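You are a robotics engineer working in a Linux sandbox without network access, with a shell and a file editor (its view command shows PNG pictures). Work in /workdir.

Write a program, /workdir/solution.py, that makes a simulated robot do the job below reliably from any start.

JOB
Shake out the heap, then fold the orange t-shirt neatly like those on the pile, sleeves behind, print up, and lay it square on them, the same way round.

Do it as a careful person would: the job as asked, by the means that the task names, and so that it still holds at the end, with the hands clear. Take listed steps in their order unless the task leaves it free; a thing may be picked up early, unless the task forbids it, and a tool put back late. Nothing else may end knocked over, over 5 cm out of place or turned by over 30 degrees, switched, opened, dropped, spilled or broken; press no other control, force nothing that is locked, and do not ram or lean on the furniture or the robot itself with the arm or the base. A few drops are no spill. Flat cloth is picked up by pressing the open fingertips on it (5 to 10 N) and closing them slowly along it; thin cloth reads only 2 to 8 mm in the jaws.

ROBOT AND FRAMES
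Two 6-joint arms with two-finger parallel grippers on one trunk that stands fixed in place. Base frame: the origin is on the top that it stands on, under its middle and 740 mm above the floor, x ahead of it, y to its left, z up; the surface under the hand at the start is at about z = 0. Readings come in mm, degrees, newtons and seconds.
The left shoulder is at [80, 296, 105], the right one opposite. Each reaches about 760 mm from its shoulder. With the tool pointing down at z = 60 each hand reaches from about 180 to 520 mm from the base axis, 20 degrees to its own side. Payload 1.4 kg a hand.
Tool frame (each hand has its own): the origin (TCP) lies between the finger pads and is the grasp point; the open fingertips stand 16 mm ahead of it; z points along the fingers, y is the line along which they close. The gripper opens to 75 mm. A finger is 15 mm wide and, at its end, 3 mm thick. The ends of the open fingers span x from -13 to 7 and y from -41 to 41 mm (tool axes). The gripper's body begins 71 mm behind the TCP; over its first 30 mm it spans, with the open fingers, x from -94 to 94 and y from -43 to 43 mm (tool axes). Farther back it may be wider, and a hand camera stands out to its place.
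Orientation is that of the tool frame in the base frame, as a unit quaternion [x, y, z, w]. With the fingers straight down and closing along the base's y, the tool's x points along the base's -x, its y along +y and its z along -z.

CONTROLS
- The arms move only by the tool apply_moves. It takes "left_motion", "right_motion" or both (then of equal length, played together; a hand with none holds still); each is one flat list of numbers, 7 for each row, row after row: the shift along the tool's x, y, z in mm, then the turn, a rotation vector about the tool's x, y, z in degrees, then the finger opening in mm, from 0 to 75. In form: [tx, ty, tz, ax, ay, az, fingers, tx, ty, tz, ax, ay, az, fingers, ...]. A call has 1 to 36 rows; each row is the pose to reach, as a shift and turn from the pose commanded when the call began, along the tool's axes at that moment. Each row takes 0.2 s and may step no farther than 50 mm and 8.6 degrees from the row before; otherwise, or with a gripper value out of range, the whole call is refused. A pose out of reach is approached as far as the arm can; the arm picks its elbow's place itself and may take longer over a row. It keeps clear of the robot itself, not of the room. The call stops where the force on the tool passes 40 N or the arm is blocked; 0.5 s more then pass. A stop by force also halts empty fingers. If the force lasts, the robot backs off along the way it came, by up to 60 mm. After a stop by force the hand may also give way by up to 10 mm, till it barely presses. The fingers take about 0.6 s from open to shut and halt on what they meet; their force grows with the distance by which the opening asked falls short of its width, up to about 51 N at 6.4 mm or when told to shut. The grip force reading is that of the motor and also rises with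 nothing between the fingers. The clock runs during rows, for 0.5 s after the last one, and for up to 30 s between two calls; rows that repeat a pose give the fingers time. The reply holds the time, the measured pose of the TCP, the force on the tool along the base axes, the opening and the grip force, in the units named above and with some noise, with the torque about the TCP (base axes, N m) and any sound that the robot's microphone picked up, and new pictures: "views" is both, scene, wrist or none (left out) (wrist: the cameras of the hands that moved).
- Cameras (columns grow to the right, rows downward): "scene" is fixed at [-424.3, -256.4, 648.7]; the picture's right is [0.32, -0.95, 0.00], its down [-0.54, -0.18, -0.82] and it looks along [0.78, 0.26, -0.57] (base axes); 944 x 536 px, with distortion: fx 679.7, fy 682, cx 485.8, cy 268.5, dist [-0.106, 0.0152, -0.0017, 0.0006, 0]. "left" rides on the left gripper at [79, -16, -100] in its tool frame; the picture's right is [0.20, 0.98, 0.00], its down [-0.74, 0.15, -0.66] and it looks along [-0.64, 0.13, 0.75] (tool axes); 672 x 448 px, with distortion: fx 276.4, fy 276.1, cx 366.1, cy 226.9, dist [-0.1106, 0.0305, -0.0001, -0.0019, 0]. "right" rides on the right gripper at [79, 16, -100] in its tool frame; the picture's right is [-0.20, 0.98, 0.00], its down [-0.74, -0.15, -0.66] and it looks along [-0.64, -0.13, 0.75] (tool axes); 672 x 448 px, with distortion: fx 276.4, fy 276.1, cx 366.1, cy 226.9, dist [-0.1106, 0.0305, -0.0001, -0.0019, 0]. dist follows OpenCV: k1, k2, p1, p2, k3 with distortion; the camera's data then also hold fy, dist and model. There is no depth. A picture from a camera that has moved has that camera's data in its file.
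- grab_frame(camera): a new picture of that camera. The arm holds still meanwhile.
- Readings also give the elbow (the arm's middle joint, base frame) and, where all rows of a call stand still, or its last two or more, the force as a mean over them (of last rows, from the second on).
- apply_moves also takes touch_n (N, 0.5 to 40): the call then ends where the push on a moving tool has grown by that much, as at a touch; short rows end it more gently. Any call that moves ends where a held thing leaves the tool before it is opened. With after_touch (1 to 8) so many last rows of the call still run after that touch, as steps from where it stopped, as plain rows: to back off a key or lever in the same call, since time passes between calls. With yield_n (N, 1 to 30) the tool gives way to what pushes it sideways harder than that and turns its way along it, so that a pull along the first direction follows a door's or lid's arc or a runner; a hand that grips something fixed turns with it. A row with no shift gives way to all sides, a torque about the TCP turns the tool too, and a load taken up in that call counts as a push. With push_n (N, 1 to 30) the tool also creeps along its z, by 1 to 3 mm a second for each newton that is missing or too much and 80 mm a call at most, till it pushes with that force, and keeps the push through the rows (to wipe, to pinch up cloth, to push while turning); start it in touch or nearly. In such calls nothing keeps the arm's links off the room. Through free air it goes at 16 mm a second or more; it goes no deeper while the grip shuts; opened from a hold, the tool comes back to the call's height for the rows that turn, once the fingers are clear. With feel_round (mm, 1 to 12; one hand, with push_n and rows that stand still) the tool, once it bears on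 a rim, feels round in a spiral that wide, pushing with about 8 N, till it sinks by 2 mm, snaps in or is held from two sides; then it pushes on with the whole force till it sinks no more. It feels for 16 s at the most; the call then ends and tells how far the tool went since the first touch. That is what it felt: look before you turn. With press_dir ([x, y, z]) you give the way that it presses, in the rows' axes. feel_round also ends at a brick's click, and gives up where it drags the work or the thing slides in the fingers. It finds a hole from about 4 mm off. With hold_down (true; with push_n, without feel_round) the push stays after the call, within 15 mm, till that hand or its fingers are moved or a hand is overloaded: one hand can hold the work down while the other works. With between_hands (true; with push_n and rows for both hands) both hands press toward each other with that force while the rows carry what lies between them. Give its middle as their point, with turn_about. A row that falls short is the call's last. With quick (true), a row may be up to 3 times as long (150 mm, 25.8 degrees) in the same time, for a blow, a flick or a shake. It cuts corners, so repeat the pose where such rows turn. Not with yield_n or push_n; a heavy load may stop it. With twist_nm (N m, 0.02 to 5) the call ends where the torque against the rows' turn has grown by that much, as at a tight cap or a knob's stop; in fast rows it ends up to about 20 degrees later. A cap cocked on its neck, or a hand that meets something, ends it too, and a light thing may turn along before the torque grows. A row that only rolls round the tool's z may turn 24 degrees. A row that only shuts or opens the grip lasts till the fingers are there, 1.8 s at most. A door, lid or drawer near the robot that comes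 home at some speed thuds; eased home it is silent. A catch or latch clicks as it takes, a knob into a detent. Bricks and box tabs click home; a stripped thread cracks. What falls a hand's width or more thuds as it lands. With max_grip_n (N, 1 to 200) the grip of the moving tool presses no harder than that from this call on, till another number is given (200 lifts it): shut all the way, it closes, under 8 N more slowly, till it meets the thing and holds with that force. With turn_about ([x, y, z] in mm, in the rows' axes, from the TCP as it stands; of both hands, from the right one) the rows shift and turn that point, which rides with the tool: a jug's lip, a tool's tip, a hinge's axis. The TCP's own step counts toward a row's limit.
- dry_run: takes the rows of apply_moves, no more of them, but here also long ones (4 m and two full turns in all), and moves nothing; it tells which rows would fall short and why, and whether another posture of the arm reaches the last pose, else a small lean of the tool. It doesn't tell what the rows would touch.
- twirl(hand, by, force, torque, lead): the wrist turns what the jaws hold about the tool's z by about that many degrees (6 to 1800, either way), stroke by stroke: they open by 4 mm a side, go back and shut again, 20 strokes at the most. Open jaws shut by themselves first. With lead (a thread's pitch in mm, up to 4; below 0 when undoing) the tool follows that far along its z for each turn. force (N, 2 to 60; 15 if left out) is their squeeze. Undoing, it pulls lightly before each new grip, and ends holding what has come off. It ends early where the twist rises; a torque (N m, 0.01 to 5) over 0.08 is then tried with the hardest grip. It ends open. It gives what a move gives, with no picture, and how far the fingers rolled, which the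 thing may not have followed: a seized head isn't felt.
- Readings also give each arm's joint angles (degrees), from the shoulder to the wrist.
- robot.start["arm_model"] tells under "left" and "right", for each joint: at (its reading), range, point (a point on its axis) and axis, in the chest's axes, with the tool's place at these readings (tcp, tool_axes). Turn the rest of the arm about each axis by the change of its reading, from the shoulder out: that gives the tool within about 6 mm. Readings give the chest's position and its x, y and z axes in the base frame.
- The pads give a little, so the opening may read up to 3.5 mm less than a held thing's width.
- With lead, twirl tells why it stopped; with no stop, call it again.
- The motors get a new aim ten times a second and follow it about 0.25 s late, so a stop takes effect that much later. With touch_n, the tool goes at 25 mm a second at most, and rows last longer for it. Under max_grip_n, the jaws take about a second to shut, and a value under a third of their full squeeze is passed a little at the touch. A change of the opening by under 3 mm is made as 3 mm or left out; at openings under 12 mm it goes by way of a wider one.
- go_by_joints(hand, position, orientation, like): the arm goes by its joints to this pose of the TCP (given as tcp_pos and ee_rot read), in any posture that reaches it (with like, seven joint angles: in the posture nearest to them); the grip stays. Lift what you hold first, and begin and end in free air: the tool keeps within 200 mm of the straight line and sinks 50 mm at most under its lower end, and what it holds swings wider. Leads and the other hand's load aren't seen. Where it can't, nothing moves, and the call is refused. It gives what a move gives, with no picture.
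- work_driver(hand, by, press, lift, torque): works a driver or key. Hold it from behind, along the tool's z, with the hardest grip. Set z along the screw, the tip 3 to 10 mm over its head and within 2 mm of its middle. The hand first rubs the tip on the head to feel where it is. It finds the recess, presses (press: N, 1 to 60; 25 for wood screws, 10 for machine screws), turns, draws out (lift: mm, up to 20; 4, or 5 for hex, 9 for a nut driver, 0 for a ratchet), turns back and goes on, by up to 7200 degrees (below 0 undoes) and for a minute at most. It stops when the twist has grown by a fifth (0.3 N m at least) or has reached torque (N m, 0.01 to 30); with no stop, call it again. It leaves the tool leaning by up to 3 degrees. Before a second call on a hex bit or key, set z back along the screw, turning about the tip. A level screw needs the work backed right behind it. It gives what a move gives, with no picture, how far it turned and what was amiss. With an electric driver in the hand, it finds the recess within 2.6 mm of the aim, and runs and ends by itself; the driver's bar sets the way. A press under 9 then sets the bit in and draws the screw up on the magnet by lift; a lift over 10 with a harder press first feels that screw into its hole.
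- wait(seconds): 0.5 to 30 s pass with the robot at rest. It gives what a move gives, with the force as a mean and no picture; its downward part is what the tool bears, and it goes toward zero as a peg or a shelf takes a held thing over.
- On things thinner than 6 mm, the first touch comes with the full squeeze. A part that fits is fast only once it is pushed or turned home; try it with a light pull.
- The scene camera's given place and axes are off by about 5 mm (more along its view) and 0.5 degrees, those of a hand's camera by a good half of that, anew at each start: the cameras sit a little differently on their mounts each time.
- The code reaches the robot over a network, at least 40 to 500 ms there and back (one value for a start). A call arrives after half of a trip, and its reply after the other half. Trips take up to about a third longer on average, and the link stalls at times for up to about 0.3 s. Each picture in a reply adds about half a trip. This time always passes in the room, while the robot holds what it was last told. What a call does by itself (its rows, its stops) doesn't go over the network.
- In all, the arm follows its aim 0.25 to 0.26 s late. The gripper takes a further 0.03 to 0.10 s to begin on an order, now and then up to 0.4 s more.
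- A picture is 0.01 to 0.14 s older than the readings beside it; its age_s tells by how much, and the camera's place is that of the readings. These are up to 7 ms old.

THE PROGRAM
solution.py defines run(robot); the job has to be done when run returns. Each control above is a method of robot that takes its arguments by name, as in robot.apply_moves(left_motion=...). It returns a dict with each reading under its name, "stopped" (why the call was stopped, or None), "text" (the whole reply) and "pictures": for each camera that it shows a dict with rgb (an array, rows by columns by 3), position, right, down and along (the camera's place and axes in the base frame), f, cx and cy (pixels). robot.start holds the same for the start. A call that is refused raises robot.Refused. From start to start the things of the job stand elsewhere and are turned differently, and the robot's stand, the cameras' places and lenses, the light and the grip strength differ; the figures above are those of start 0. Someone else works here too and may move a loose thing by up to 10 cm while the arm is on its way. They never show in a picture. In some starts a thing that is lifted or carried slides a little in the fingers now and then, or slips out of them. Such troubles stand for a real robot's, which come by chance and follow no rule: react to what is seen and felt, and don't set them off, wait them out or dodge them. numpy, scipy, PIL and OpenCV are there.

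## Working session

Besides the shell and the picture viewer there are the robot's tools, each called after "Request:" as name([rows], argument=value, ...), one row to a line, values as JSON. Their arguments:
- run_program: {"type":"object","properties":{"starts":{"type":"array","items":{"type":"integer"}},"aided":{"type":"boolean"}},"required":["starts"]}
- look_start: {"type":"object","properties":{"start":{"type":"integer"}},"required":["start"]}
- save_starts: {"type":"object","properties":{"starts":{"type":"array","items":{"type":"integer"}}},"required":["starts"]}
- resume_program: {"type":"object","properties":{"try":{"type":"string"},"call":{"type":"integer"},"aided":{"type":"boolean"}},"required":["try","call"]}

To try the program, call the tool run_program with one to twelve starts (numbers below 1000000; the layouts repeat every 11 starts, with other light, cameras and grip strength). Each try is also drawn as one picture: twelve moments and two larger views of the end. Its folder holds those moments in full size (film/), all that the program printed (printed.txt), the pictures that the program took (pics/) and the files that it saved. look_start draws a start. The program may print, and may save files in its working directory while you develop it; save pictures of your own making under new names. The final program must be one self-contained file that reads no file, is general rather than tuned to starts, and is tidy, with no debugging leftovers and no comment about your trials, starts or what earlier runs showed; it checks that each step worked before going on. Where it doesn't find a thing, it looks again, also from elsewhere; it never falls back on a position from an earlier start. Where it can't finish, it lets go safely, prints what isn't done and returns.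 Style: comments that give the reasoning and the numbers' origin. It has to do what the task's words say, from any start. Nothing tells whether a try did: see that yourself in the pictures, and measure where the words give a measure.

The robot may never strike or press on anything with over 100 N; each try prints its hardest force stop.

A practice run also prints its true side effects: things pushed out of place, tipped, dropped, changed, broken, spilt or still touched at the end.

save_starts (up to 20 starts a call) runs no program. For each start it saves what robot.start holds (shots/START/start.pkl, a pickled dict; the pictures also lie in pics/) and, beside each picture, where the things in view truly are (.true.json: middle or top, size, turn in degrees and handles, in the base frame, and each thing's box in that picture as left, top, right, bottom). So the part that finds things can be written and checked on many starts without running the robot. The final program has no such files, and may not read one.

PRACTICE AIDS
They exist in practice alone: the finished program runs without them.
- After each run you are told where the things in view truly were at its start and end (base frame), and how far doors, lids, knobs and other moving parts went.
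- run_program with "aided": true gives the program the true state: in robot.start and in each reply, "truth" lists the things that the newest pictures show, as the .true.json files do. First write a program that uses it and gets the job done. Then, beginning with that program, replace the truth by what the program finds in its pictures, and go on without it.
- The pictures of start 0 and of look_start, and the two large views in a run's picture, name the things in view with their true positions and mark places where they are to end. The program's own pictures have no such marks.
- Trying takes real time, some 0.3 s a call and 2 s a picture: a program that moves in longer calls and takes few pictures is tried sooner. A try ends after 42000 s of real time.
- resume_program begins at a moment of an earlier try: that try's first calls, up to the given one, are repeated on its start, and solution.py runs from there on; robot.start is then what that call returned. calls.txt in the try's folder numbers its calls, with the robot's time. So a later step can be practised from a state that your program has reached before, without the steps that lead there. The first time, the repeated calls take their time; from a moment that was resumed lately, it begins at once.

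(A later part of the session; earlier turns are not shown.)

```bash
cd /workdir; cat src/e_spread.py src/f_pile.py
```

```text
# ---------------------------------------------------------------- shaking out

# The shirt, measured lying flat (mm): its body's width, and from the collar's tips to the print's middle.
BODY, PRINT_DOWN = 280.0, 126.0
PATIENCE = 1800.0           # seconds after which the shirt is not taken up again: some eighty handlings


class Flat:
    """What is seen of the hem, and of the yoke at the other end if the shirt lies open."""

    def __init__(self, sight):
        self.sight = sight
        self.hem, self.down, width, misfit = sight.hem()
        # A hem with a corner folded in is narrower; so are many other edges, and it has to fit better.
        self.hem_misfit = misfit + 1.4 * (width < 232)
        self.open = self.face_up = False
        if sight.area < 72000:
            return
        # The whole print covers 4000 mm2; a pleat may hide much of it.
        (emblem, area), found = sight.emblem(), []
        ways = direction(heading(Box(sight, direction(0)).up) + np.arange(0, 360, 90)).T
        # A flat yoke fits to 2 or 3 mm and a crumpled one to 4 or more; without a hem across from it, it must fit well.
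        for down, limit in [(way, 2.6) for way in ways] + [(self.down, 3.2 if area > 500 else 3.7)] * int(misfit < 4.6):
            for side in (1, -1):            # either shoulder may be tucked under
                top, up, off = sight.yoke(-down, YOKE[side * YOKE[:, 1] <= 70])
                hem = sight.border(sight.centre, down)
                if off < limit and (top - hem) @ up > 270 and (area <= 500 or np.linalg.norm(top - PRINT_DOWN * up - emblem) < 45):
                    found.append((off - limit, top, up, hem, down))
        if found:
            _, self.top, self.up, self.hem, self.down = min(found, key=lambda f: f[0])
            self.open, self.face_up = True, area > 500
            log('  flat: yoke %.1f print %.0f up %s length %.0f' % (_, area, self.face_up, (self.top - self.hem) @ self.up))  #D

    def at_shoulder(self, across):
        """A place to pinch on the shoulder, so far to the left of the collar's middle, if the cloth reaches there."""
        start, out = self.top - 100 * self.up, np.sign(across) * left_of(self.up)
        room = (self.sight.border(start, out) - start) @ out - 14
        return self.sight.border(start + min(abs(across), room) * out, self.up) - 20 * self.up

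    def at_hem(self, across):
        """A place to pinch on the hem, so far to the same side, as measured from that side's edge."""
        out = -np.sign(across) * left_of(self.down)
        edge = self.sight.border(self.hem - 50 * self.down, out)
        return self.sight.border(edge - (BODY / 2 - abs(across)) * out, self.down) - 18 * self.down


class Spreader(Hands):
    """Gets from a heap to a shirt that lies flat and print up."""

    bite = 17.0         # how far from the outline a corner is pinched

    def best_grasps(self, grasps, turning=0.0):
        """The grasps, with either hand turned a little where it can't otherwise get there."""
        found = []
        for turns in sorted(itertools.product((0, 35, -35), repeat=len(grasps)), key=np.count_nonzero):
            tried = {h: (spot, closing + t) for (h, (spot, closing)), t in zip(grasps.items(), turns)}
            found.append((self.pinch_postures(tried, turning)[1] + 50 * np.count_nonzero(turns), tried))
            if found[-1][0] < 150:
                break
        return min(found, key=lambda f: f[0])

    def within_reach(self, spot):
        """The nearest place that is clear of the mast and of the wall."""
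        return np.array([np.clip(spot[0], 100, self.room.far - 42), spot[1]])

    def corner_grasp(self, sight, corner):
        way = sight.inward(corner)
        return self.within_reach(corner + self.bite * way), heading(way) + 90

    def pair(self, grasps):
        return dict(zip(HANDS, sorted(grasps, key=lambda g: -g[0][1])))

    def floor(self, spot):
        """The height of what lies under the cloth here; None where that changes too near for a pinch."""
        return 0.0

    def take(self, sight, point):
        """Pinches the shirt at the outline's point nearest to this one that a hand can get at. Returns that hand."""
        for corner in [point] + sorted(sight.outline[::12], key=lambda p: np.linalg.norm(p - point)):
            spot, closing = self.corner_grasp(sight, corner)
            if self.floor(spot) is None or sight.grid.read(sight.depth, spot[None]) < 4:
                continue
            for h in sorted(HANDS, key=lambda h: -SIDE[h] * spot[1]):
                cost, grasp = self.best_grasps({h: (spot, closing)})
                if cost < 200:
                    show(sight, 'take', [spot], spy=self.robot)  #D
                    self.pinch(grasp, hover=90, floor=self.floor(spot))
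                    return h
        raise Trouble("no hand can get at the shirt")

    def spread_by(self, sight, pairs, lengthwise):
        """Draws the shirt taut by the first pair of corners within reach, and lays it down with the rest trailing.

        If they prove no farther apart than the hem's, it is laid `lengthwise` if that is wanted. Returns how it was laid."""
        grasps = min((self.best_grasps(self.pair([self.corner_grasp(sight, c) for c in corners])) for corners in pairs),
                     key=lambda f: max(f[0], 300))[1]
        show(sight, 'spread', [g[0] for g in grasps.values()], spy=self.robot)  #D
        self.pinch(grasps, opening=38)
        line = Line(self)
        line.hang(290, 370, 445)
        log('span', line.span)  #D
        if lengthwise and 215 < line.span < BODY + 8:
            self.go(line.at((280, 0), 400))
            self.lay_lengthwise(line)
            return "lengthwise"
        x, far = np.interp(line.span, [260, 440], [135, 185]), self.room.far - 50       # a long line has to clear the arms' feet
        line.lay([(far, 370), (far, 300), (x + 10, 90), (x, 14)])
        return "spread"

    def hang_by_hem(self, flat):
        """The same face stays up if the left hand takes the first grasp; that is wanted if it is the print's."""
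        grasps = [(self.within_reach(flat.at_hem(across)), heading(flat.down)) for across in (-118, 118)]
        found = [self.best_grasps(dict(zip(HANDS, order))) + (order is grasps,) for order in (grasps, grasps[::-1])
                 if order[0][0][1] > order[1][0][1] - 120]
        grasps = min(found, key=lambda f: f[0] + 400 * (flat.open and f[2] != flat.face_up))[1]
        show(flat.sight, 'hem', [g[0] for g in grasps.values()], spy=self.robot)  #D
        self.pinch(grasps, opening=36)
        line = Line(self)
        line.hang(280, 400, BODY + 5)
        log('span', line.span)  #D
        return line

    def lay_lengthwise(self, line):
        """Shakes the shirt as it hangs by one end, and lays it away from the robot.

        It is longer than the table is deep, so a pleat below the print takes up the rest."""
        self.shake(HANDS, 1)
        length, near, far = 365.0, 122.0, self.room.far - 62
        back = (length - 5 - (far - near)) / 2          # the pleat is three layers thick
        turn_at = near + 0.6 * length
        line.lay([(near, length), (near + 60, length - 60), (turn_at, 0.4 * length),
                  (turn_at - back, 0.4 * length - back), (far, 10)])

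    def side_grasps(self, flat, at_shoulder, at_hem):
        """The cost, the grasps and the turn for hanging the shirt by a line along it, so far from its middle."""
        side = SIDE[self.lead]
        closing, turning = heading(flat.up) + 90, wrap(90 * side - heading(flat.up))
        grasps = {self.lead: (self.within_reach(flat.at_shoulder(side * at_shoulder)), closing),
                  OTHER[self.lead]: (self.within_reach(flat.at_hem(side * at_hem)), closing)}
        return *self.best_grasps(grasps, turning), turning

    def lay_crosswise(self, flat, at_shoulder, at_hem):
        """Hangs the shirt by a line along it, and lays it down turned over.

        It is laid away from the robot with its collar to the leading hand's side, and what lay beyond the line ends on top."""
        side, (_, grasps, turning) = SIDE[self.lead], self.side_grasps(flat, at_shoulder, at_hem)
        show(flat.sight, 'side%d' % at_shoulder, [g[0] for g in grasps.values()], [flat.top + YOKE @ [flat.up, left_of(flat.up)]], spy=self.robot); log('cost', _)  #D
        self.pinch(grasps, opening=34, turning=turning)
        line, depth = Line(self), BODY / 2 + at_shoulder
        line.hang(320, depth + 100, 362)
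        log('span', line.span)  #D
        self.shake(HANDS, 1, 60)
        # The lower sleeve hangs 70 mm below the body and has to land nearer to the robot than a hand can come at
        # that height, or the body is laid on it. So it is flung there, and then the hem's end comes in as well.
        line.lay([(147, depth + 72, 90 + 9 * side), (148, depth + 2, 90 - 4 * side), (self.room.far - 67, 10)], -8 * side, fling=True)

    def trailing_corners(self, sight, done):
        """The pairs of corners to go on with, the better one first.

        They are those on the wall's side. Where only one trails after a spread, or a sleeve does,
        the other is an end of the spread line."""
        x, y = sight.outline.T
        ends = [sight.corner(side * y - 1000 * (x > x.min() + 110)) for side in (1, -1)]
        start = max(x.max() - 130, max(ends[0][0], ends[1][0]) + 35 if done[-1] == "spread" else 0)
        if x.max() < start + 25:
            return []
        corners = [sight.corner(sight.outline @ unit([1.2, side]) - 1000 * (x < start)) for side in (1, -1)]
        gap, tip = np.linalg.norm(corners[0] - corners[1]), max(corners, key=lambda corner: corner[0])
        # A trailing sleeve leaves a notch at the armpit; the hem's end has none.
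        trailing = sight.outline[x > start].astype(np.float32)
        notch = max(cv2.pointPolygonTest(cv2.convexHull(trailing), tuple(map(float, p)), True) for p in trailing)
        log('  notch %.0f gap %.0f' % (notch, gap), 100 * sight.fill(corners))  #D
        hem_like = 235 < gap < 310 and notch < 17 and abs(corners[0][0] - corners[1][0]) < 95 and tip[0] - np.mean(ends, 0)[0] > 100
        if hem_like or np.ptp(x) > 255 and gap > 150:
            return [corners]
        # A hem's corner hangs nearer to the other one than to the collar. A sleeve's, which is 205 mm from the
        # collar's farther tip, goes better with the other sleeve; but that guess is not made twice running.
        sleeve = 190 < gap < 216 and done.count("spread") % 2 == 1
        return [[tip, end] for end in sorted(ends, key=lambda end: np.linalg.norm(end - tip), reverse=bool(sleeve))]

    def shake_out(self):
        """Hanging from any point, a shirt's lowest point is a corner; held by two corners it shows others.

        That leads from corner to corner to the hem, by which the whole shirt can be laid flat."""
        done, tail = [], None           # the steps since the shirt last hung from one hand, and the side it trailed to
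        while self.reply["time"] < PATIENCE:
            sight = self.find_shirt()
            ends, last = sight.ends(), done[-1] if done else None
            length = np.linalg.norm(ends[0] - ends[1])
            lengthwise, hopeful = done[-2:] != ["lengthwise"] * 2, last != "failed" and len(done) < 10
            if time.time() - T0 > LIMIT: raise SystemError('wall limit')  #D
            try:
                flat = Flat(sight)
                log('  after', last, 'hem %.1f area %.0f ends %.0f' % (flat.hem_misfit, sight.area, length))  #D
                # Only these two ways of laying leave the side that is to be taken free of folds.
                final = flat.face_up and last in ("lengthwise", "crosswise")
                across = (96, 88) if final else (128, 128)
                ready = flat.open and self.side_grasps(flat, *across)[0] < 600
                if ready and final:
                    return flat
                if last == "trail":
                    pairs = [ends] if length > (385 if len(done) == 1 else 340) else []
                else:
                    pairs = self.trailing_corners(sight, done) if done and hopeful and done.count("spread") < 6 else []
                if ready and last != "failed" and done.count("crosswise") < 4:
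                    self.lay_crosswise(flat, *across)
                    done.append("crosswise")
                elif flat.hem_misfit < (3.6 if last in (None, "trail") else 4.6) and sight.area > 50000 and lengthwise and hopeful:
                    self.lay_lengthwise(self.hang_by_hem(flat))
                    done.append("lengthwise")
                elif pairs:
                    done.append(self.spread_by(sight, pairs, lengthwise))
                else:
                    merit = SIDE[tail] * sight.outline[:, 1] if last == "trail" else np.linalg.norm(sight.outline - sight.centre, axis=1)
                    h = self.take(sight, sight.corner(merit))
                    self.trail(h)
                    done, tail = done + ["trail"] if last == "trail" else ["trail"], OTHER[h]
                self.bite = Spreader.bite
            except Missed:
                log('MISSED')  #D
                self.bite += 9
                if self.bite > 40:
                    done, self.bite = ["failed"], Spreader.bite
            except Trouble:
                log('TROUBLE', traceback.format_exc().splitlines()[-1])  #D
                tail = self.put_down()
                done = ["trail"] if tail else ["failed"]
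        raise Trouble("the shirt could not be laid flat")

    def put_down(self):
        """Lays down whatever the hands still hold. Returns the side to which it trails from one hand, if it does."""
        self.anchor()
        holding = [h for h in HANDS if self.arms[h].grip == 0 and self.holds(h)]
        idle = [h for h in HANDS if h not in holding]
        if idle:
            self.move({**{h: self.raised(h, max(self.arms[h].tip()[2], 80)) for h in idle}, "grip": 30.0})
        if len(holding) == 1:
            self.move({idle[0]: PARKED, "grip": OPEN})
            try:
                self.trail(holding[0])
                return idle[0]
            except Trouble:
                self.anchor()
        if holding:
            self.move({h: self.natural(h, (240, SIDE[h] * 130), 70) for h in holding})
            self.release(holding)
        return None


# ---------------------------------------------------------------- the pile

PILE_TOP = 41.0             # two folded shirts, from the parallax of their top
LOAD_OUTLINE = 58.0         # the height of the orange shirt's outline when it lies on them

# The pushes to choose from: the course from the pile's heading, the length, and the turn on the way.
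# Two fingertips 80 mm apart can steer the pile round a radius of 130 mm; 230 mm leaves a reserve.
PUSHES = np.array([(side, length, share * min(np.degrees(length / 230), 34))
                   for side in range(0, 360, 90) for length in range(25, 400, 15) for share in np.linspace(-1, 1, 7)])

# Points round the robot's foot plates, its shoulders' columns and its mast.
FEET = np.array([[x, side * y] for side in (1, -1) for x, y in (
    (20, 400), (60, 400), (100, 400), (100, 350), (116, 300), (100, 250), (100, 200), (60, 200), (20, 200), (40, 40), (55, 0))], float)


def along_arcs(pose, push, share=1.0):
    """Where these shares of these pushes take a pose (x, y, heading)."""
    side, length, bend = push[..., 0], share * push[..., 1], share * push[..., 2]
    chord, course = length * np.sinc(bend / 360.0), np.radians(pose[..., 2] + side + bend / 2)
    return np.stack([pose[..., 0] + chord * np.cos(course), pose[..., 1] + chord * np.sin(course), pose[..., 2] + bend], -1)


class Pusher(Spreader):
    """Finds the pile, and slides it over the table with the open fingertips against its lowest shirt."""

    pile = None         # its pose when it was last seen
    half = None         # half its length and width
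    load = None         # once the orange shirt hides the pile: its pose less the pile's

    def floor(self, spot):
        if self.half is None:
            return 0.0
        up = direction(self.pile[2])
        outside = (np.abs([up, left_of(up)] @ (spot - self.pile[:2])) - self.half).max()
        return 0.0 if outside > 45 else PILE_TOP if outside < -25 else None

    def find_pile(self, guess):
        """Looks for the pile near the guessed pose, and then elsewhere."""
        up = direction(guess[2]) if len(guess) > 2 else None
        # A folded shirt is rounded, and its outline from above lies about two thirds up.
        colour, z = (blueness, PILE_TOP - 9) if self.load is None else (redness, LOAD_OUTLINE)
        for sight in self.search(guess[:2], z, colour):
            box = Box(sight, up)
            show_box(self, sight, box, 'pile', z)  #D
            if box.fill > 0.8 and 140 < box.size.min() and box.size.max() < 240:
                pose = np.r_[box.centre, wrap(heading(box.up))]
                if self.load is None:
                    # The collar's low tips hardly count in the outline, which puts its middle 7 mm back.
                    self.pile, self.half = pose + xyz(7 * box.up, 0), box.size / 2 + [6, 3]
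                else:
                    self.pile = pose - self.load
                return
        raise Trouble("the pile is not to be seen")

    def cramped(self, poses, sides, keep_off):
        """By how much the pile, or the hand behind it, lacks room or reach along each row of poses."""
        room, xy = self.room, poses[..., :2]
        up, course = (np.moveaxis(direction(poses[..., 2] + turned), 0, -1) for turned in (0, sides[:, None]))
        tips = xy - (self.half[sides.astype(int) // 90 % 2, None, None] + 7) * course
        # Upright, the hand's body stands 100 mm back from its fingertips, and 56 mm to each side.
        body, body_size = tips - 100 * course, 56 * np.abs(left_of(course))
        size = self.half[0] * np.abs(up) + self.half[1] * np.abs(left_of(up))
        high, low = np.maximum(xy + size, body + body_size), np.minimum(xy - size, body - body_size)
        misses = [high[..., 0] + 12 - room.far, high[..., 1] + 15 - room.left, room.right + 15 - low[..., 1], -45 - tips[..., 0]]
        for point in np.vstack([FEET, keep_off]):
            misses.append(np.minimum(self.half[0] - np.abs(((point - xy) * up).sum(-1)),
                                     self.half[1] - np.abs(((point - xy) * left_of(up)).sum(-1))) + 6)
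        radii = np.array([np.linalg.norm(tips - self.arms[h].base, axis=-1) for h in HANDS])
        return np.maximum(np.max(misses, 0).max(1), np.maximum(165 - radii, radii - 550).max(2).min(0))

    def push_postures(self, pose, push):
        """The worst cost, the hand and the postures for one push, from 22 mm short of the pile on."""
        poses = np.vstack([along_arcs(pose, np.array([push[0], -22, 0])),
                           along_arcs(pose, push, np.linspace(0, 1, 2 + int(push[1] / 60)))])
        courses, found = poses[:, 2] + push[0], []
        tips = poses[:, :2] - (self.half[int(push[0]) // 90 % 2] + 7) * direction(courses).T
        # The fingers lean toward the pile, so that only their tips touch it, and more so under the orange shirt,
        # which may overhang. Their backs slope by 20 degrees.
        more = 0 if self.load is None else 9
        for h, (face, lean) in itertools.product(HANDS, ((180, -15 - more), (0, 35 + more))):
            outward = heading(tips[0] - self.arms[h].base)
            roll = wrap(courses[0] + face - outward)
            if abs(roll) > 135 or np.linalg.norm(tips - self.arms[h].base, axis=1).max() > 560:
                continue
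            q = {OTHER[h]: PARKED, h: np.array([-SIDE[h] * outward, 5, 115, 50, 90, np.clip(SIDE[h] * roll, -110, 110)])}
            path, worst = [], 0.0
            for tip, course in zip(tips, courses):
                axes, upright = tool(course + face, lean), tool(course + face, lean - 15 * np.sign(lean))

                def task(tcp, now):
                    # The tips lie level and square to the course; the lean may go, but by 15 degrees at most.
                    across = now[:, :, 1] @ np.array([xyz(direction(course), 0), [0, 0, 1]]).T
                    return np.hstack([reach(xyz(tip, 10), axes, (0, 0.15, 0))(tcp, now), 200 * across,
                                      np.maximum(turn_between(upright, now)[:, 1:2] * np.sign(lean), 0)])

                q, cost = self.solve({h: task}, q)
                path, worst = path + [q], max(worst, cost)
            found.append((worst, h, path))
        return min(found, key=lambda f: f[0], default=(np.inf, None, None))

    def plan_push(self, goal, slack, keep_off):
        """The first push of the best route of up to three, or None if none is worth it; `slack` weighs x, y and heading."""
        def miss(poses):
            return (((poses - goal) / slack) ** 2).sum(-1)

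        effort = 1.6 + PUSHES[:, 1] / 500 + (PUSHES[:, 2] / 35) ** 2
        poses, spent, routes, found = self.pile[None], np.zeros(1), np.zeros((1, 0), int), []
        for depth in range(3):
            ends, costs = along_arcs(poses[:, None], PUSHES), spent[:, None] + effort
            # All first and second pushes are followed up, but only the promising last ones.
            order = np.argsort(costs + miss(ends) * (depth == 2), axis=None)[:40000 if depth == 2 else None]
            before, push = np.unravel_index(order, costs.shape)
            # The pile may start in a tight place; then it only must not get tighter.
            tight = [self.cramped(along_arcs(poses[before, None], PUSHES[push, None], shares), PUSHES[push, 0], keep_off)
                     for shares in (np.linspace(0, 1, 7), np.zeros(1))]
            free = tight[0] <= np.clip(tight[1], 0, 8 * (depth == 0)) + 1
            poses, spent, routes = ends[before, push][free], costs[before, push][free], np.c_[routes[before], push][free]
            found += [((spent + miss(poses))[i], routes[i]) for i in np.argsort(spent + miss(poses))[:3000]]
            distinct = np.unique(np.round(poses / [14, 14, 5]), axis=0, return_index=True)[1]
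            poses, spent, routes = poses[distinct], spent[distinct], routes[distinct]
        tried = {}

        def within_reach(pose, push):
            key = tuple(np.round(np.r_[pose, push] / [25, 25, 8, 1, 40, 10]))            # near pushes fare alike
            if key not in tried and len(tried) < 150:
                tried[key] = self.push_postures(pose, push)[0] < 300
            return tried.get(key, False)

        for cost, route in sorted(found, key=lambda f: f[0]):
            starts = itertools.accumulate(PUSHES[route], along_arcs, initial=self.pile)
            if cost < miss(self.pile) and all(itertools.starmap(within_reach, zip(starts, PUSHES[route]))):
                log('  push plan', *PUSHES[route], '%.1f' % cost, len(tried))  #D
                return PUSHES[route[0]]
        return None

    def push(self, push):
        _, h, path = self.push_postures(self.pile, push)
        arm, course = self.arms[h], direction(self.pile[2] + push[0])

        def beside(q, way, back, z):
            return {h: (xyz(arm.tip(q)[:2] - back * way, z), arm.orientation(q)), "pace": 0.6}

        self.travel(self.postures({h: beside(path[0][h], course, 12, 130)[h]}, path[0]), OPEN)
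        # The tips feel for the table and then keep 4 mm over it: the lowest shirt is 20 mm thick, with rounded sides.
        if not self.move(beside(path[0][h], course, 6, 14), {**beside(path[0][h], course, 6, -4), "rows": 2}):
            level = arm.tip(self.joints(h))[2]
            log('level', level)  #D
            self.move(*[{**beside(q[h], course, 0, level + 4), "pace": 0.35} for q in path])
        shots(self, 'push')  #D
        self.anchor()
        self.go(*[beside(arm.q, direction(heading(course) + push[2]), 24, z) for z in (max(arm.tip()[2], 16), 130)])

    def slide(self, goal, slack, keep_off=np.zeros((0, 2))):
        """Slides the pile to the goal, and looks after each push where it has got to."""
        for _ in range(9):
            goal = np.array([*goal[:2], self.pile[2] + wrap(goal[2] - self.pile[2])])
            push = self.plan_push(goal, slack, keep_off) if np.linalg.norm((self.pile - goal) / slack) > 1.5 else None
            if push is None:
                break
            log('  expect', along_arcs(self.pile, push))  #D
            self.push(push)
            self.find_pile(along_arcs(self.pile, push))
        log('SLID', self.pile, 'goal', goal)  #D
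        if np.abs((self.pile - goal) / slack).max() > 2.3:
            raise Trouble("the pile could not be slid to its place")
```

```bash
cd /workdir; cat src/g_fold.py src/h_job.py; cat dev/harness.py dev/e25.py dev/e24.py
```

```text
# ---------------------------------------------------------------- folding

class Strip:
    """The shirt lying crosswise, back up and collar to the given side, with its far side folded in."""

    def __init__(self, sight, side):
        self.sight, along = sight, side * sight.outline[:, 1]
        edge = np.array([sight.border(np.array([sight.centre[0], side * t]), direction(0))
                         for t in np.linspace(along.min() + 30, along.max() - 70, 12)])
        slope, offset = np.polyfit(edge[:, 1], edge[:, 0], 1)
        self.up = side * unit([slope, 1.0])
        self.inward = side * left_of(self.up)
        self.top, _, misfit = sight.yoke(self.up, YOKE[np.abs(YOKE[:, 1]) <= 63])
        self.half = (self.top - [offset, 0]) @ self.inward
        self.origin = self.top - self.half * self.inward
        self.length = (self.top - sight.border(self.top - 200 * self.up, -self.up)) @ self.up
        self.widths = np.array([self.width(down) for down in (60, 100, 140, 200, 280, self.length - 30)])
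        log('strip half %.0f length %.0f misfit %.1f head %.0f out %.0f print %.0f' % (self.half, self.length, misfit, heading(self.up), -self.across(sight.outline).min(), sight.emblem()[1]), np.round(self.widths), self.origin)  #D
        show(sight, 'strip', [self.top], [[self.at(0, 0), self.at(self.length, 0), self.at(self.length, self.widths[-1]), self.at(0, self.widths[0])]], z=sight.z)  #D
        # The limits are those that still give a packet within the stated 25 mm and 15 mm.
        if misfit > 5.5 or not 61 < self.half < 102 or not 350 < self.length < 410 or sight.emblem()[1] > 700:
            raise Trouble("the shirt does not lie smooth on its front")
        if abs(slope) > 0.25 or self.across(sight.outline).min() < -18:
            raise Trouble("the shirt's far side is not folded in straight")

    def at(self, down, across):
        """The place so far down from the collar's tips, and so far in from the far edge."""
        return self.origin - down * self.up + across * self.inward

    def across(self, point):
        return (point - self.origin) @ self.inward

    def width(self, down):
        return self.across(self.sight.border(self.at(down, 40), self.inward))


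class Packet(Box):
    """The folded shirt, if it is as large as it should be, square, and has its print in the middle below the collar."""

    def __init__(self, sight, up, like):
        super().__init__(sight, up)
        self.sight, (emblem, area) = sight, sight.emblem()
        frame = np.array([self.up, left_of(self.up)])
        outline = (sight.outline - self.centre) @ frame.T
        show_box(None, sight, self, 'packet', sight.z); log('  print', area, None if emblem is None else frame @ (emblem - self.centre), 'extent', outline.min(0), outline.max(0), 'like', like)  #D
        if self.fill < 0.87 or np.abs(self.size - like).max() > 24 or (np.abs(outline) - self.size / 2).max() > 16:
            raise Trouble("the folded shirt is not square, or not as large as those on the pile")
        # The collar droops over the hem, which brings its tips 12 mm nearer to the print.
        if area < 2600 or np.abs(frame @ (emblem - self.centre) - [outline[:, 0].max() - PRINT_DOWN + 12, 0]).max() > 25:
            raise Trouble("the folded shirt does not show its collar and print in the middle")


class Folder(Pusher):
    """Folds the flat shirt and lays it on the pile."""

    def fold_near_side(self, strip):
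        """Takes the near sleeve's tip and the hem's corner over a line that mirrors the far edge."""
        sight, up, inward = strip.sight, strip.up, strip.inward
        # The cloth is springy and spreads by some 18 mm when it is doubled again.
        width = np.clip(2 * strip.half, *(2 * self.half[1] + np.array([-16, -6])))
        lines = {self.lead: width, OTHER[self.lead]: width - 6}
        if not width + 25 < strip.widths[-1] < BODY - 25:
            raise Trouble("one of the hem's corners is not where it should be")
        # The sleeve's upper corner, 120 mm down and 205 mm from the middle, draws the shoulder along; the lower one doesn't.
        tip = sight.outline[(strip.across(sight.outline) - 0.6 * np.abs((strip.top - sight.outline) @ up - 120)).argmax()]
        if strip.across(tip) < strip.half + 168:
            raise Trouble("the near sleeve is tucked under")
        side = sight.border(strip.at(strip.length - 40, width), inward)
        corner, way = sight.border(side - 13 * inward, -up) + 13 * up, sight.inward(tip)
        cost, grasps = self.best_grasps({OTHER[self.lead]: (corner, heading(inward)),
                                         self.lead: (self.within_reach(tip + 15 * way), heading(way))})
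        log('cost', cost, 'sleeve tip', strip.across(tip), 'width', width)  #D
        show(sight, 'fold1', [g[0] for g in grasps.values()] + [strip.top], [[strip.at(0, 0), strip.at(strip.length, 0), strip.at(strip.length, width - 10), strip.at(0, width)]], spy=self.robot)  #D
        self.pinch(grasps, opening=30)
        start = {h: self.arms[h].tip()[:2] for h in HANDS}
        # The fold's loop and the height at which the hands let go take up 24 mm.
        travel = {h: 2 * (strip.across(start[h]) - lines[h]) - 24 for h in HANDS}
        axes = {h: tool(self.yaw(h)) for h in HANDS}
        log('travel', travel)  #D

        def pose(h, share):
            gone, left = share * travel[h], (1 - share) * travel[h]
            z = min(0.4 * travel[h] + 18, 24 + 0.95 * gone, 18 + left)
            return xyz(start[h] - gone * inward, z), turn(35 * share * np.cross([0, 0, 1], xyz(-inward, 0))) @ axes[h]

        self.go(*[{h: pose(h, share) for h in HANDS} for share in (0.05, 0.2, 0.35, 0.5, 0.65, 0.8, 0.92, 1)], pace=0.55)
        self.release(HANDS, 28, -8 * inward, 60)

    def fold_in_half(self, strip):
        """Takes both shoulders over to the hem, which brings the print to the top."""
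        if np.abs(strip.widths - 2 * self.half[1] + 8).max() > 28:
            raise Trouble("the shirt's sides are not folded in evenly")
        # The hands hold 44 mm below the collar's tips: any lower, and the collar flops back.
        # The near shoulder has sagged while it hung, so the place on it is taken from its outline.
        up, opening, loft = strip.up, 38.0, 85.0
        far, near, width, slant = self.lead, OTHER[self.lead], np.median(strip.widths[:3]), unit(strip.up + strip.inward)
        anchors = {far: strip.at(44, 15), near: strip.sight.border(strip.at(80, width - 55), slant) - (13 + self.bite / 2) * slant}
        # The collar lies flat only well past the hem, and the cloth in the jaws and the loops take some 45 mm of the way.
        aside = ((strip.widths[-1] + strip.widths[3]) / 2 - width) / 2
        ends = {h: strip.at(strip.length + 66 - (strip.top - spot) @ up, strip.across(spot) + aside) for h, spot in anchors.items()}
        found = []
        for slants in ((45, 35), (30, 35), (60, 35), (45, 15), (15, 50), (15, 35)):       # turned apart till both hands have room
            outs = {h: direction(heading(up) - SIDE[h] * slant) for h, slant in zip((near, far), slants)}
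            path = [{h: (xyz(anchors[h] + gap / 2 * outs[h], 0), tilted(outs[h], 6), (1.5, 0.2, 0.4)) for h in HANDS}
                    for gap in (opening, 0)]
            for share, z, pitch, firm in ((0.04, 30, 0, 0.4), (0.25, loft, 0, 0.3), (0.5, loft, 0, 0.3),
                                          (0.78, loft, -10, 0.3), (1, 24, -15, 0.5)):
                nod = turn(pitch * np.cross([0, 0, 1], xyz(up, 0)))
                path.append({h: (xyz(anchors[h] + share * (ends[h] - anchors[h]), z), nod @ tilted(outs[h], 0), (firm, 0.2, 0.4))
                             for h in HANDS})
            found.append((*self.plan(path), outs))
            log('  half', slants, '%.0f' % found[-1][0])  #D
            if found[-1][0] < 200:
                break
        cost, postures, outs = min(found, key=lambda f: f[0])
        show(strip.sight, 'half', list(anchors.values()) + [anchors[h] + opening * outs[h] for h in HANDS] + list(ends.values()), spy=self.robot)  #D
        if cost > 1500:
            raise Trouble("the hands can't get at the shoulders")
        q = postures[0]
        self.approach(HANDS, q, 60, opening)
        self.press({**{h: self.raised(h, 18, q[h]) for h in HANDS}, "pace": 0.6}, {**{h: self.raised(h, -2, q[h]) for h in HANDS}, "rows": 2})
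        level = {h: self.arms[h].tip(self.joints(h))[2] for h in HANDS}
        log('level', level)  #D
        # The inner finger stays in its place, and the outer one sweeps all layers of the shoulder against it.
        self.shut(HANDS, lambda share, more: {h: (xyz(anchors[h] + (1 - share) * opening / 2 * outs[h], level[h] - 7 - 2 * share - more),
                                                  self.arms[h].orientation(q[h])) for h in HANDS}, opening)
        if not all(self.holds(h, 2.2 if self.bite < 30 else 0.7) for h in HANDS):         # with its flap, it reads 2.6 mm or more
            self.release(HANDS)
            raise Missed("a hand did not get all layers of its shoulder")
        self.follow(HANDS, postures[2:], 0.55)
        shots(self, 'down', ('scene',))  #D
        # The opening fingers brush on for 30 mm, which lays the collar flat.
        poses = {h: (self.arms[h].tip(), self.arms[h].orientation()) for h in HANDS}
        self.go(*[{**{h: (tip + xyz(-ahead * up, rise), axes) for h, (tip, axes) in poses.items()}, "grip": 24.0, "rows": 3}
                  for ahead, rise in ((0, 5), (30, 10), (35, 70))])

    def swing_round(self, packet, goal):
        """Tows the packet by the middle of its fold to the goal; it swings round behind the hand like a trailer."""
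        h, up = self.lead, packet.up
        edge = packet.sight.border(packet.centre, -up)
        hitch, course, path = edge + 16 * up, heading(up), []
        # A square that is dragged by its edge pivots about a point 140 mm behind the grip.
        for step in np.tile((goal - hitch) / 6, (6, 1)):
            axle = hitch + 140 * direction(course)
            hitch = hitch + step
            course += wrap(heading(axle - hitch) - course)
            path.append({h: (xyz(hitch, 14), tilted(-direction(course), SCOOP_TILT), (0.4, 0.4, 0.6))})
        log('course', course)  #D
        self.follow([h], self.scoop({h: (edge, up)}, path, 16, 58), 0.45)
        self.withdraw([h])

    def carry(self, packet, floor=0.0):
        """Lifts the packet by both sides just below the shoulders, and lays it on the pile with its fold first."""
        up, down, bite = packet.up, 62.0, 20.0
        ahead, hang, pile_up = packet.size[0] / 2 - down, packet.size[0] - down, direction(self.pile[2])
        edges = {h: (packet.sight.border(packet.centre + ahead * up, SIDE[h] * left_of(up)), -SIDE[h] * left_of(up)) for h in HANDS}
        span = np.linalg.norm(edges["left"][0] - edges["right"][0]) - 2 * bite
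        start, end = (edges["left"][0] + edges["right"][0]) / 2, self.pile[:2] + ahead * pile_up
        turning = wrap(self.pile[2] - heading(up))

        def pose(centre, z, turned, raised):
            way = direction(heading(up) + turned * turning)
            nod = turn(raised * 40 * np.cross(xyz(way, 0), [0, 0, 1]))          # the jaws turn with the hanging cloth
            return {h: (xyz(centre + SIDE[h] * span / 2 * left_of(way), z), nod @ tilted(SIDE[h] * left_of(way), SCOOP_TILT), (0.3, 0.3, 0.3))
                    for h in HANDS}

        # Up and down, the hands follow the curve on which the cloth peels off without being dragged.
        high, lifted, over = PILE_TOP + hang + 30, start - 0.75 * hang * up, end - (hang + 5) * pile_up
        path = [pose(start - 0.08 * hang * up, floor + 0.3 * hang, 0, 0.3), pose(start - 0.35 * hang * up, floor + 0.7 * hang, 0, 0.7),
                pose(lifted, high, 0, 1), pose((lifted + over) / 2, high, 0.5, 1), pose(over, high, 1, 1),
                pose(over + 10 * pile_up, high - 35, 1, 1), pose(end - 0.38 * hang * pile_up, PILE_TOP + 0.65 * hang, 1, 0.6),
                pose(end - 0.1 * hang * pile_up, PILE_TOP + 0.3 * hang, 1, 0.25), pose(end, PILE_TOP + 8, 1, 0)]
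        postures = self.scoop(edges, path, bite, 62, floor)
        self.follow(HANDS, postures[:5] + postures[4:5] * 2, 0.5)           # with a pause for the swing
        shots(self, 'over')  #D
        self.check_hold(HANDS)
        self.follow(HANDS, postures[5:], 0.4)
        self.withdraw(HANDS)


# ---------------------------------------------------------------- the job

# The shirt is handled between the arms. Both hands can lay it on the pile only there, too, so the pile is
# slid in for that and back afterwards. Places are (x, y toward the leading hand's side).
STACKING, WAITING, READY, ASIDE, BEYOND = np.array([[278.0, 200], [295, 400], [170, -70], [250, -130], [230, 625]])


class Worker(Folder):
    """Takes the steps in their order, and starts afresh from the heap where one of them went wrong."""

    home = None         # the pose in which the pile is to be left

    def place(self, spot):
        return spot * [1, SIDE[self.lead]]

    def insist(self, step):
        """Looks and tries again where the fingers took nothing."""
        for self.bite in Spreader.bite + np.array([0, 9, 18]):
            try:
                return step()
            except Missed:
                log('MISSED')  #D
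                continue
        raise Trouble("the fingers keep missing the cloth")

    def check_pile(self):
        """Looks at the pile afresh. If someone has moved it meanwhile, it is to end moved as much."""
        before = self.pile
        self.find_pile(before)
        if np.linalg.norm((self.pile - before)[:2]) > 35:
            self.home = self.home + self.pile - before
            log('PILE MOVED', self.pile - before)  #D

    def set_aside(self, spot):
        """Puts the shirt down in a heap at this place."""
        sight = self.find_shirt()
        h = self.take(sight, sight.corner(-np.linalg.norm(sight.outline - spot, axis=1)))
        self.hoist(h, spot)
        self.go(*[{h: self.natural(h, spot, z), "pace": 0.7} for z in (300, 60)])
        self.release([h])

    def make_room(self):
        """Slides the pile out from between the arms, if it is there, after taking the shirt off it and out of its way."""
        side = SIDE[self.lead]
        if abs(self.pile[1]) > WAITING[1] - 50:
            return
        in_the_way = side * (self.find_shirt().centre[1] - self.pile[1]) > 150
        self.insist(lambda: self.set_aside(self.place(BEYOND if in_the_way else ASIDE)))
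        self.load = None
        self.find_pile(self.pile)
        self.slide([*self.place(WAITING), self.home[2]], np.array([20, 12, 20]))

    def packet(self, up, on_pile=False):
        sight = self.inspect(self.pile[:2], LOAD_OUTLINE, redness) if on_pile else self.survey(20)
        return Packet(sight, up, 2 * self.half + [0, 6])          # the pile's rounded sides make it look 6 mm narrower

    def fold(self):
        """Folds the shirt, and leaves it turned so that both hands can take it by its sides. Returns the packet."""
        side = SIDE[self.lead]
        # Each pinch gathers some cloth: the fold comes some 13 mm inside the place where the fingers took it.
        self.insist(lambda: self.lay_crosswise(self.shake_out(), self.half[1] + 10, self.half[1] + 2))
        self.insist(lambda: self.fold_near_side(Strip(self.survey(8), side)))
        self.insist(lambda: self.fold_in_half(Strip(self.survey(10), side)))
        self.insist(lambda: self.swing_round(self.packet(direction(-90 * side)), self.place(READY)))
        return self.packet(direction(-45 * side))

    def stack(self, packet):
        """Fetches the pile and lays the packet on it, and again if its edges are not within 20 mm of the pile's."""
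        self.check_pile()
        self.slide([*self.place(STACKING), 0], np.array([12, 22, 9]), packet.corners())
        self.insist(lambda: self.carry(self.packet(packet.up)))
        up = direction(self.pile[2])
        for again in (True, True, False):
            packet = self.packet(up, on_pile=True)
            extent = np.percentile((packet.sight.outline - self.pile[:2]) @ np.array([up, left_of(up)]).T, [1, 99], axis=0)
            load = np.r_[packet.centre - self.pile[:2], wrap(heading(packet.up) - self.pile[2])]
            log('STACK load', load, 'edges', np.abs(extent) - self.half - [0, 3])  #D
            if np.abs(np.abs(extent) - self.half - [0, 3]).max() < 20 and abs(load[2]) < 14:
                self.load = load
                return
            if again:
                self.insist(lambda: self.carry(packet, PILE_TOP))
        raise Trouble("the folded shirt does not lie square on the pile")

    def slide_home(self):
        self.slide(self.home, np.array([14, 14, 8]))

    def look_round(self):
        pictures = self.settle_in()
        try:
            guess = Sight(pictures, self.room, PILE_TOP, Grid((-60, 470), (-800, 800), 4.0), blueness).centre
        except Trouble:
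            guess = self.place(WAITING)
        self.find_pile(guess)
        self.home = self.pile

    def work(self):
        self.look_round()
        while True:
            try:
                self.make_room()
                self.stack(self.fold())
                self.slide_home()
                self.packet(direction(self.pile[2]), on_pile=True)
                return
            except Trouble:
                log('REDO', traceback.format_exc().splitlines()[-1])  #D
                if self.reply["time"] > PATIENCE:
                    raise
                self.put_down()

    def leave(self):
        """After a failure: puts the shirt down and, if it can, the pile back."""
        self.put_down()
        if self.home is not None:
            self.slide_home()


def run(robot):
    worker = Worker(robot)
    for step in (worker.work, worker.leave):
        try:
            step()
            break
        except (Trouble, robot.Refused) as trouble:
            print("Not done:", trouble)
    worker.anchor()
    worker.move({**dict.fromkeys(HANDS, PARKED), "grip": OPEN})


# ================================================================ development harness
import os, pickle, time, traceback, re
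START = int(re.search(r'start(\d+)', os.getcwd()).group(1)) if re.search(r'start(\d+)', os.getcwd()) else -1
T0 = time.time()
np.set_printoptions(suppress=True, linewidth=170, precision=1)
def log(*a):
    with open('log.txt', 'a') as f: print(*a, file=f)
class Spy:
    def __init__(s, robot): s.r, s.start, s.Refused, s.n, s.truth = robot, robot.start, robot.Refused, 0, None; s.things = ''
    def __getattr__(s, name):
        def call(**kw):
            if time.time() - T0 > HARD: raise SystemError('hard limit')
            r = getattr(s.r, name)(**kw); s.n += 1
            if name != 'grab_frame':
                rows = max([len(kw.get(h + '_motion', ())) // 7 for h in HANDS])
                log('#%d %s %d rows t=%.1f wall=%.0f %s' % (s.n, name[:5], rows, r.get('time', -1), time.time() - T0, r.get('stopped') or ''),
                    *['| %s %s F%s o%.1f g%.0f' % (h[0], np.round(r[h + '_tcp_pos']), np.round(r[h + '_ft_force']), r[h + '_opening'], r[h + '_grip_force']) for h in HANDS if h + '_motion' in kw],
                    *[k for k in r if ' hand ' in k or 'sound' in k or 'heard' in k])
            if r.get('truth') and name == 'grab_frame': s.things = [(t['name'].split()[1], t['centre'][:2], t.get('yaw', -90) + 90) for t in r['truth'] if 'shirt' in t['name']]
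            for t in (r.get("truth") or [] if name == "grab_frame" else []):
                if 'orange' in t['name']:
                    s.truth = t
                    log('#%d   truth' % s.n, {k: t[k] for k in t if k in ('own_corners', 'neck', 'lies_open', 'top_z', 'size', 'yaw')})
            return r
        return call
def mosaic(sight, z=3):
    pts = sight.grid.at(z); acc = 0; ws = 1e-6
    for p in sight.pictures:
        w = (p.sample(p.free, pts) > 0) * (p.place[2] / np.linalg.norm(pts - p.place, axis=-1)) ** 12
        acc = acc + w[..., None] * p.sample(p.rgb, pts); ws = ws + w
    return np.ascontiguousarray((acc / ws[..., None]).astype(np.uint8)[..., ::-1])
COUNT = [0]
def show(sight, tag, marks=(), lines=(), spy=None, grid=None, z=3):
    COUNT[0] += 1; spy = spy or SPY
    big = Sight.__new__(Sight); big.grid = grid or Grid((0, 470), (-330, 330), 1.0); big.pictures = sight.pictures
    im = mosaic(big, z); px = lambda p: tuple(int(round(v)) for v in big.grid.to_cell(np.asarray(p)[:2])[::-1])
    for p in sight.outline[::4]: cv2.circle(im, px(p), 0, (0, 255, 0))
    for m in marks: cv2.circle(im, px(m), 5, (255, 0, 0), 2)
    for l in lines: cv2.polylines(im, [np.array([px(p) for p in l])], True, (255, 255, 0), 1)
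    if spy and spy.truth and 'own_corners' in spy.truth:
        for n, c in zip(('h', 'h', 's', 's', 'n'), spy.truth['own_corners'] + [spy.truth['neck']]):
            cv2.putText(im, n, np.add(px(c), (-4, 4)), 0, .5, (255, 255, 255), 1)
    cv2.imwrite('v%02d_%s.jpg' % (COUNT[0], tag), im)
    with open('v%02d.pkl' % COUNT[0], 'wb') as f:
        pickle.dump([dict(p.__dict__, rgb=cv2.imencode('.png', p.rgb)[1], free=cv2.imencode('.png', p.free)[1]) for p in sight.pictures], f)
    log('  view', COUNT[0], tag, 'call', spy.n if spy else '', 'area %.0f unseen %d' % (sight.area, len(sight.unseen)))
def save_state(w, pics):
    with open('state.pkl', 'wb') as f:
        pickle.dump((w.room.__dict__, {h: {k: v for k, v in w.arms[h].__dict__.items() if k != 'room'} for h in HANDS}, w.wood, w.eyes, w.lead), f)
    with open('calib.pkl', 'wb') as f: pickle.dump([dict(p.__dict__, rgb=cv2.imencode('.png', p.rgb)[1], free=cv2.imencode('.png', p.free)[1]) for p in pics], f)
def resume(spy, path):
    w = Worker.__new__(Worker); w.robot, w.reply, w.room = spy, spy.start, Room()
    room, arms, *more = pickle.load(open(path, 'rb')); w.room.__dict__.update(room); w.arms = {}
    w.wood = more[0] if more else {(p['hand'] or 'scene'): p['wood'] for p in pickle.load(open('/workdir/runs/017_start%d/calib.pkl' % START, 'rb'))}
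    w.eyes, w.lead = more[1:] if len(more) > 1 else (HANDS, 'right')
    for h in HANDS:
        a = w.arms[h] = Arm.__new__(Arm); a.__dict__.update(arms[h]); a.room = w.room
    w.adrift = set(HANDS); w.room.caution = 0.0; w.anchor()
    for h in HANDS:
        w.arms[h].grip = OPEN if w.reply[h + '_opening'] > 15 else 0.0
    return w
real_run = run
def run(robot):
    global SPY
    SPY = Spy(robot)
    try: experiment(SPY); log('FINISHED')
    except Exception:
        log(traceback.format_exc()); print(traceback.format_exc().splitlines()[-1][-120:])
LIMIT = HARD = 1e9
SPY = None
def shots(w, tag, cams=('scene',)):
    for c in cams: cv2.imwrite('h%02d_%s_%s.jpg' % (COUNT[0], tag, c[0]), w.grab(c)['rgb'][..., ::-1])
def show_box(w, s, box, tag, z):
    x, y = box.centre
    log(tag, box.centre, '%.0f' % heading(box.up), box.size, '%.2f' % box.fill, SPY.things if SPY else '')
    show(s, tag, [box.centre + 80 * box.up], [box.corners()], spy=SPY, grid=Grid((x - 200, x + 200), (y - 280, y + 280), 1.0), z=z)
LIMIT, HARD = 9000, 15000
def experiment(spy): real_run(spy)
LIMIT, HARD = 25000, 30000
def experiment(spy):
    w = resume(spy, '/workdir/runs/031_start%d/state.pkl' % START)
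    w.half = np.array([97., 86.]); w.pile = np.array([215., -485, 0]); side = -1
    w.lay_crosswise(Flat(w.survey()), 96, 88)
    w.insist(lambda: w.fold_near_side(Strip(w.survey(8), side)))
    w.insist(lambda: w.fold_in_half(Strip(w.survey(10), side)))
    w.packet(direction(-90 * side))
```

```bash
cd /workdir/runs; cat ../dev/dig.sh; ../dev/dig.sh 035_start6[0-5] | cut -c1-220 | head -150; nproc
```

```text
#!/bin/bash
for d in "$@"; do echo "== $d: $(grep -E '^#[0-9]+ .*wall=' $d/log.txt | tail -1 | grep -oE 't=[0-9.]+ wall=[0-9]+')"
grep -E "^(strip|packet|REDO|TROUBLE|MISS|STACK|SLID|span|PILE)|  view|flat:" $d/log.txt | sed -E 's/^  view ([0-9]+) ([a-z0-9]+) .*/\1\2/; s/^span ([0-9]+).*/(\1)/; s/^strip half ([0-9]+).*/[h\1]/; s/^  flat: yoke ([-0-9.]+) print ([0-9]+) up (.).*/{\1 \2 \3}/; s/^(TROUBLE|REDO).*Trouble: /\1:/; s/^packet.*/P/; s/^SLID.*/SLID/' | tr '\n' ' '; echo; done
== 035_start60: t=550.0 wall=5635
1pile 2take 3take 4spread (410) 5spread (331) 6hem (245) {-0.8 3580 T} 7side96 (311) [h92] 8strip 9fold1 [h94] 10strip 11half P 12packet P 13packet 14pile 15pile 16pile SLID P 17packet P 18packet STACK load [-6.2 -6.5  6
== 035_start61: t=618.4 wall=9638
1pile 2take 3spread (432) 4spread (430) 5hem (261) 6hem (246) {-0.3 0 F} 7side128 (281) {-1.4 3680 T} 8side96 (309) [h79] 9strip 10fold1 [h79] 11strip 12half P 13packet REDO:the folded shirt is not square, or not as larg
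== 035_start62: t=609.2 wall=9359
1pile 2take 3take 4spread (402) 5take 6take 7spread (431) 8spread (289) 9spread (291) 10spread (210) {-0.7 2216 T} 11side128 (229) 12spread (219) 13spread (225) 14spread (224) {-1.2 2664 T} 15take 16take 
== 035_start63: t=754.3 wall=9191
1pile 2take 3spread (407) 4spread (125) 5spread (371) 6spread (192) 7hem (210) 8hem (268) 9spread (235) 10spread (379) 11hem (266) {-0.3 0 F} 12side128 (316) {-1.2 3836 T} 13side95 (347) [h77] 14strip 15fold1 [h82] 16str
== 035_start64: t=541.1 wall=6212
1pile 2take 3spread (425) 4spread (432) 5hem (255) {-2.1 0 F} 6side128 (319) {-1.8 3704 T} 7side95 (346) [h90] 8strip 9fold1 [h92] 10strip 11half P 12packet P 13packet 14pile 15pile 16pile SLID P 17packet P 18packet STAC
== 035_start65: t=676.1 wall=9002
1pile 2take 3take 4spread (395) 5spread (228) 6spread (228) 7spread (220) 8hem (268) 9hem (229) 10spread (303) {-1.3 0 F} 11hem (143) 12take 13take 14spread (427) 15spread (328) 16hem (247) {-1.7 3948 T} 17side96 (321) [
2
```

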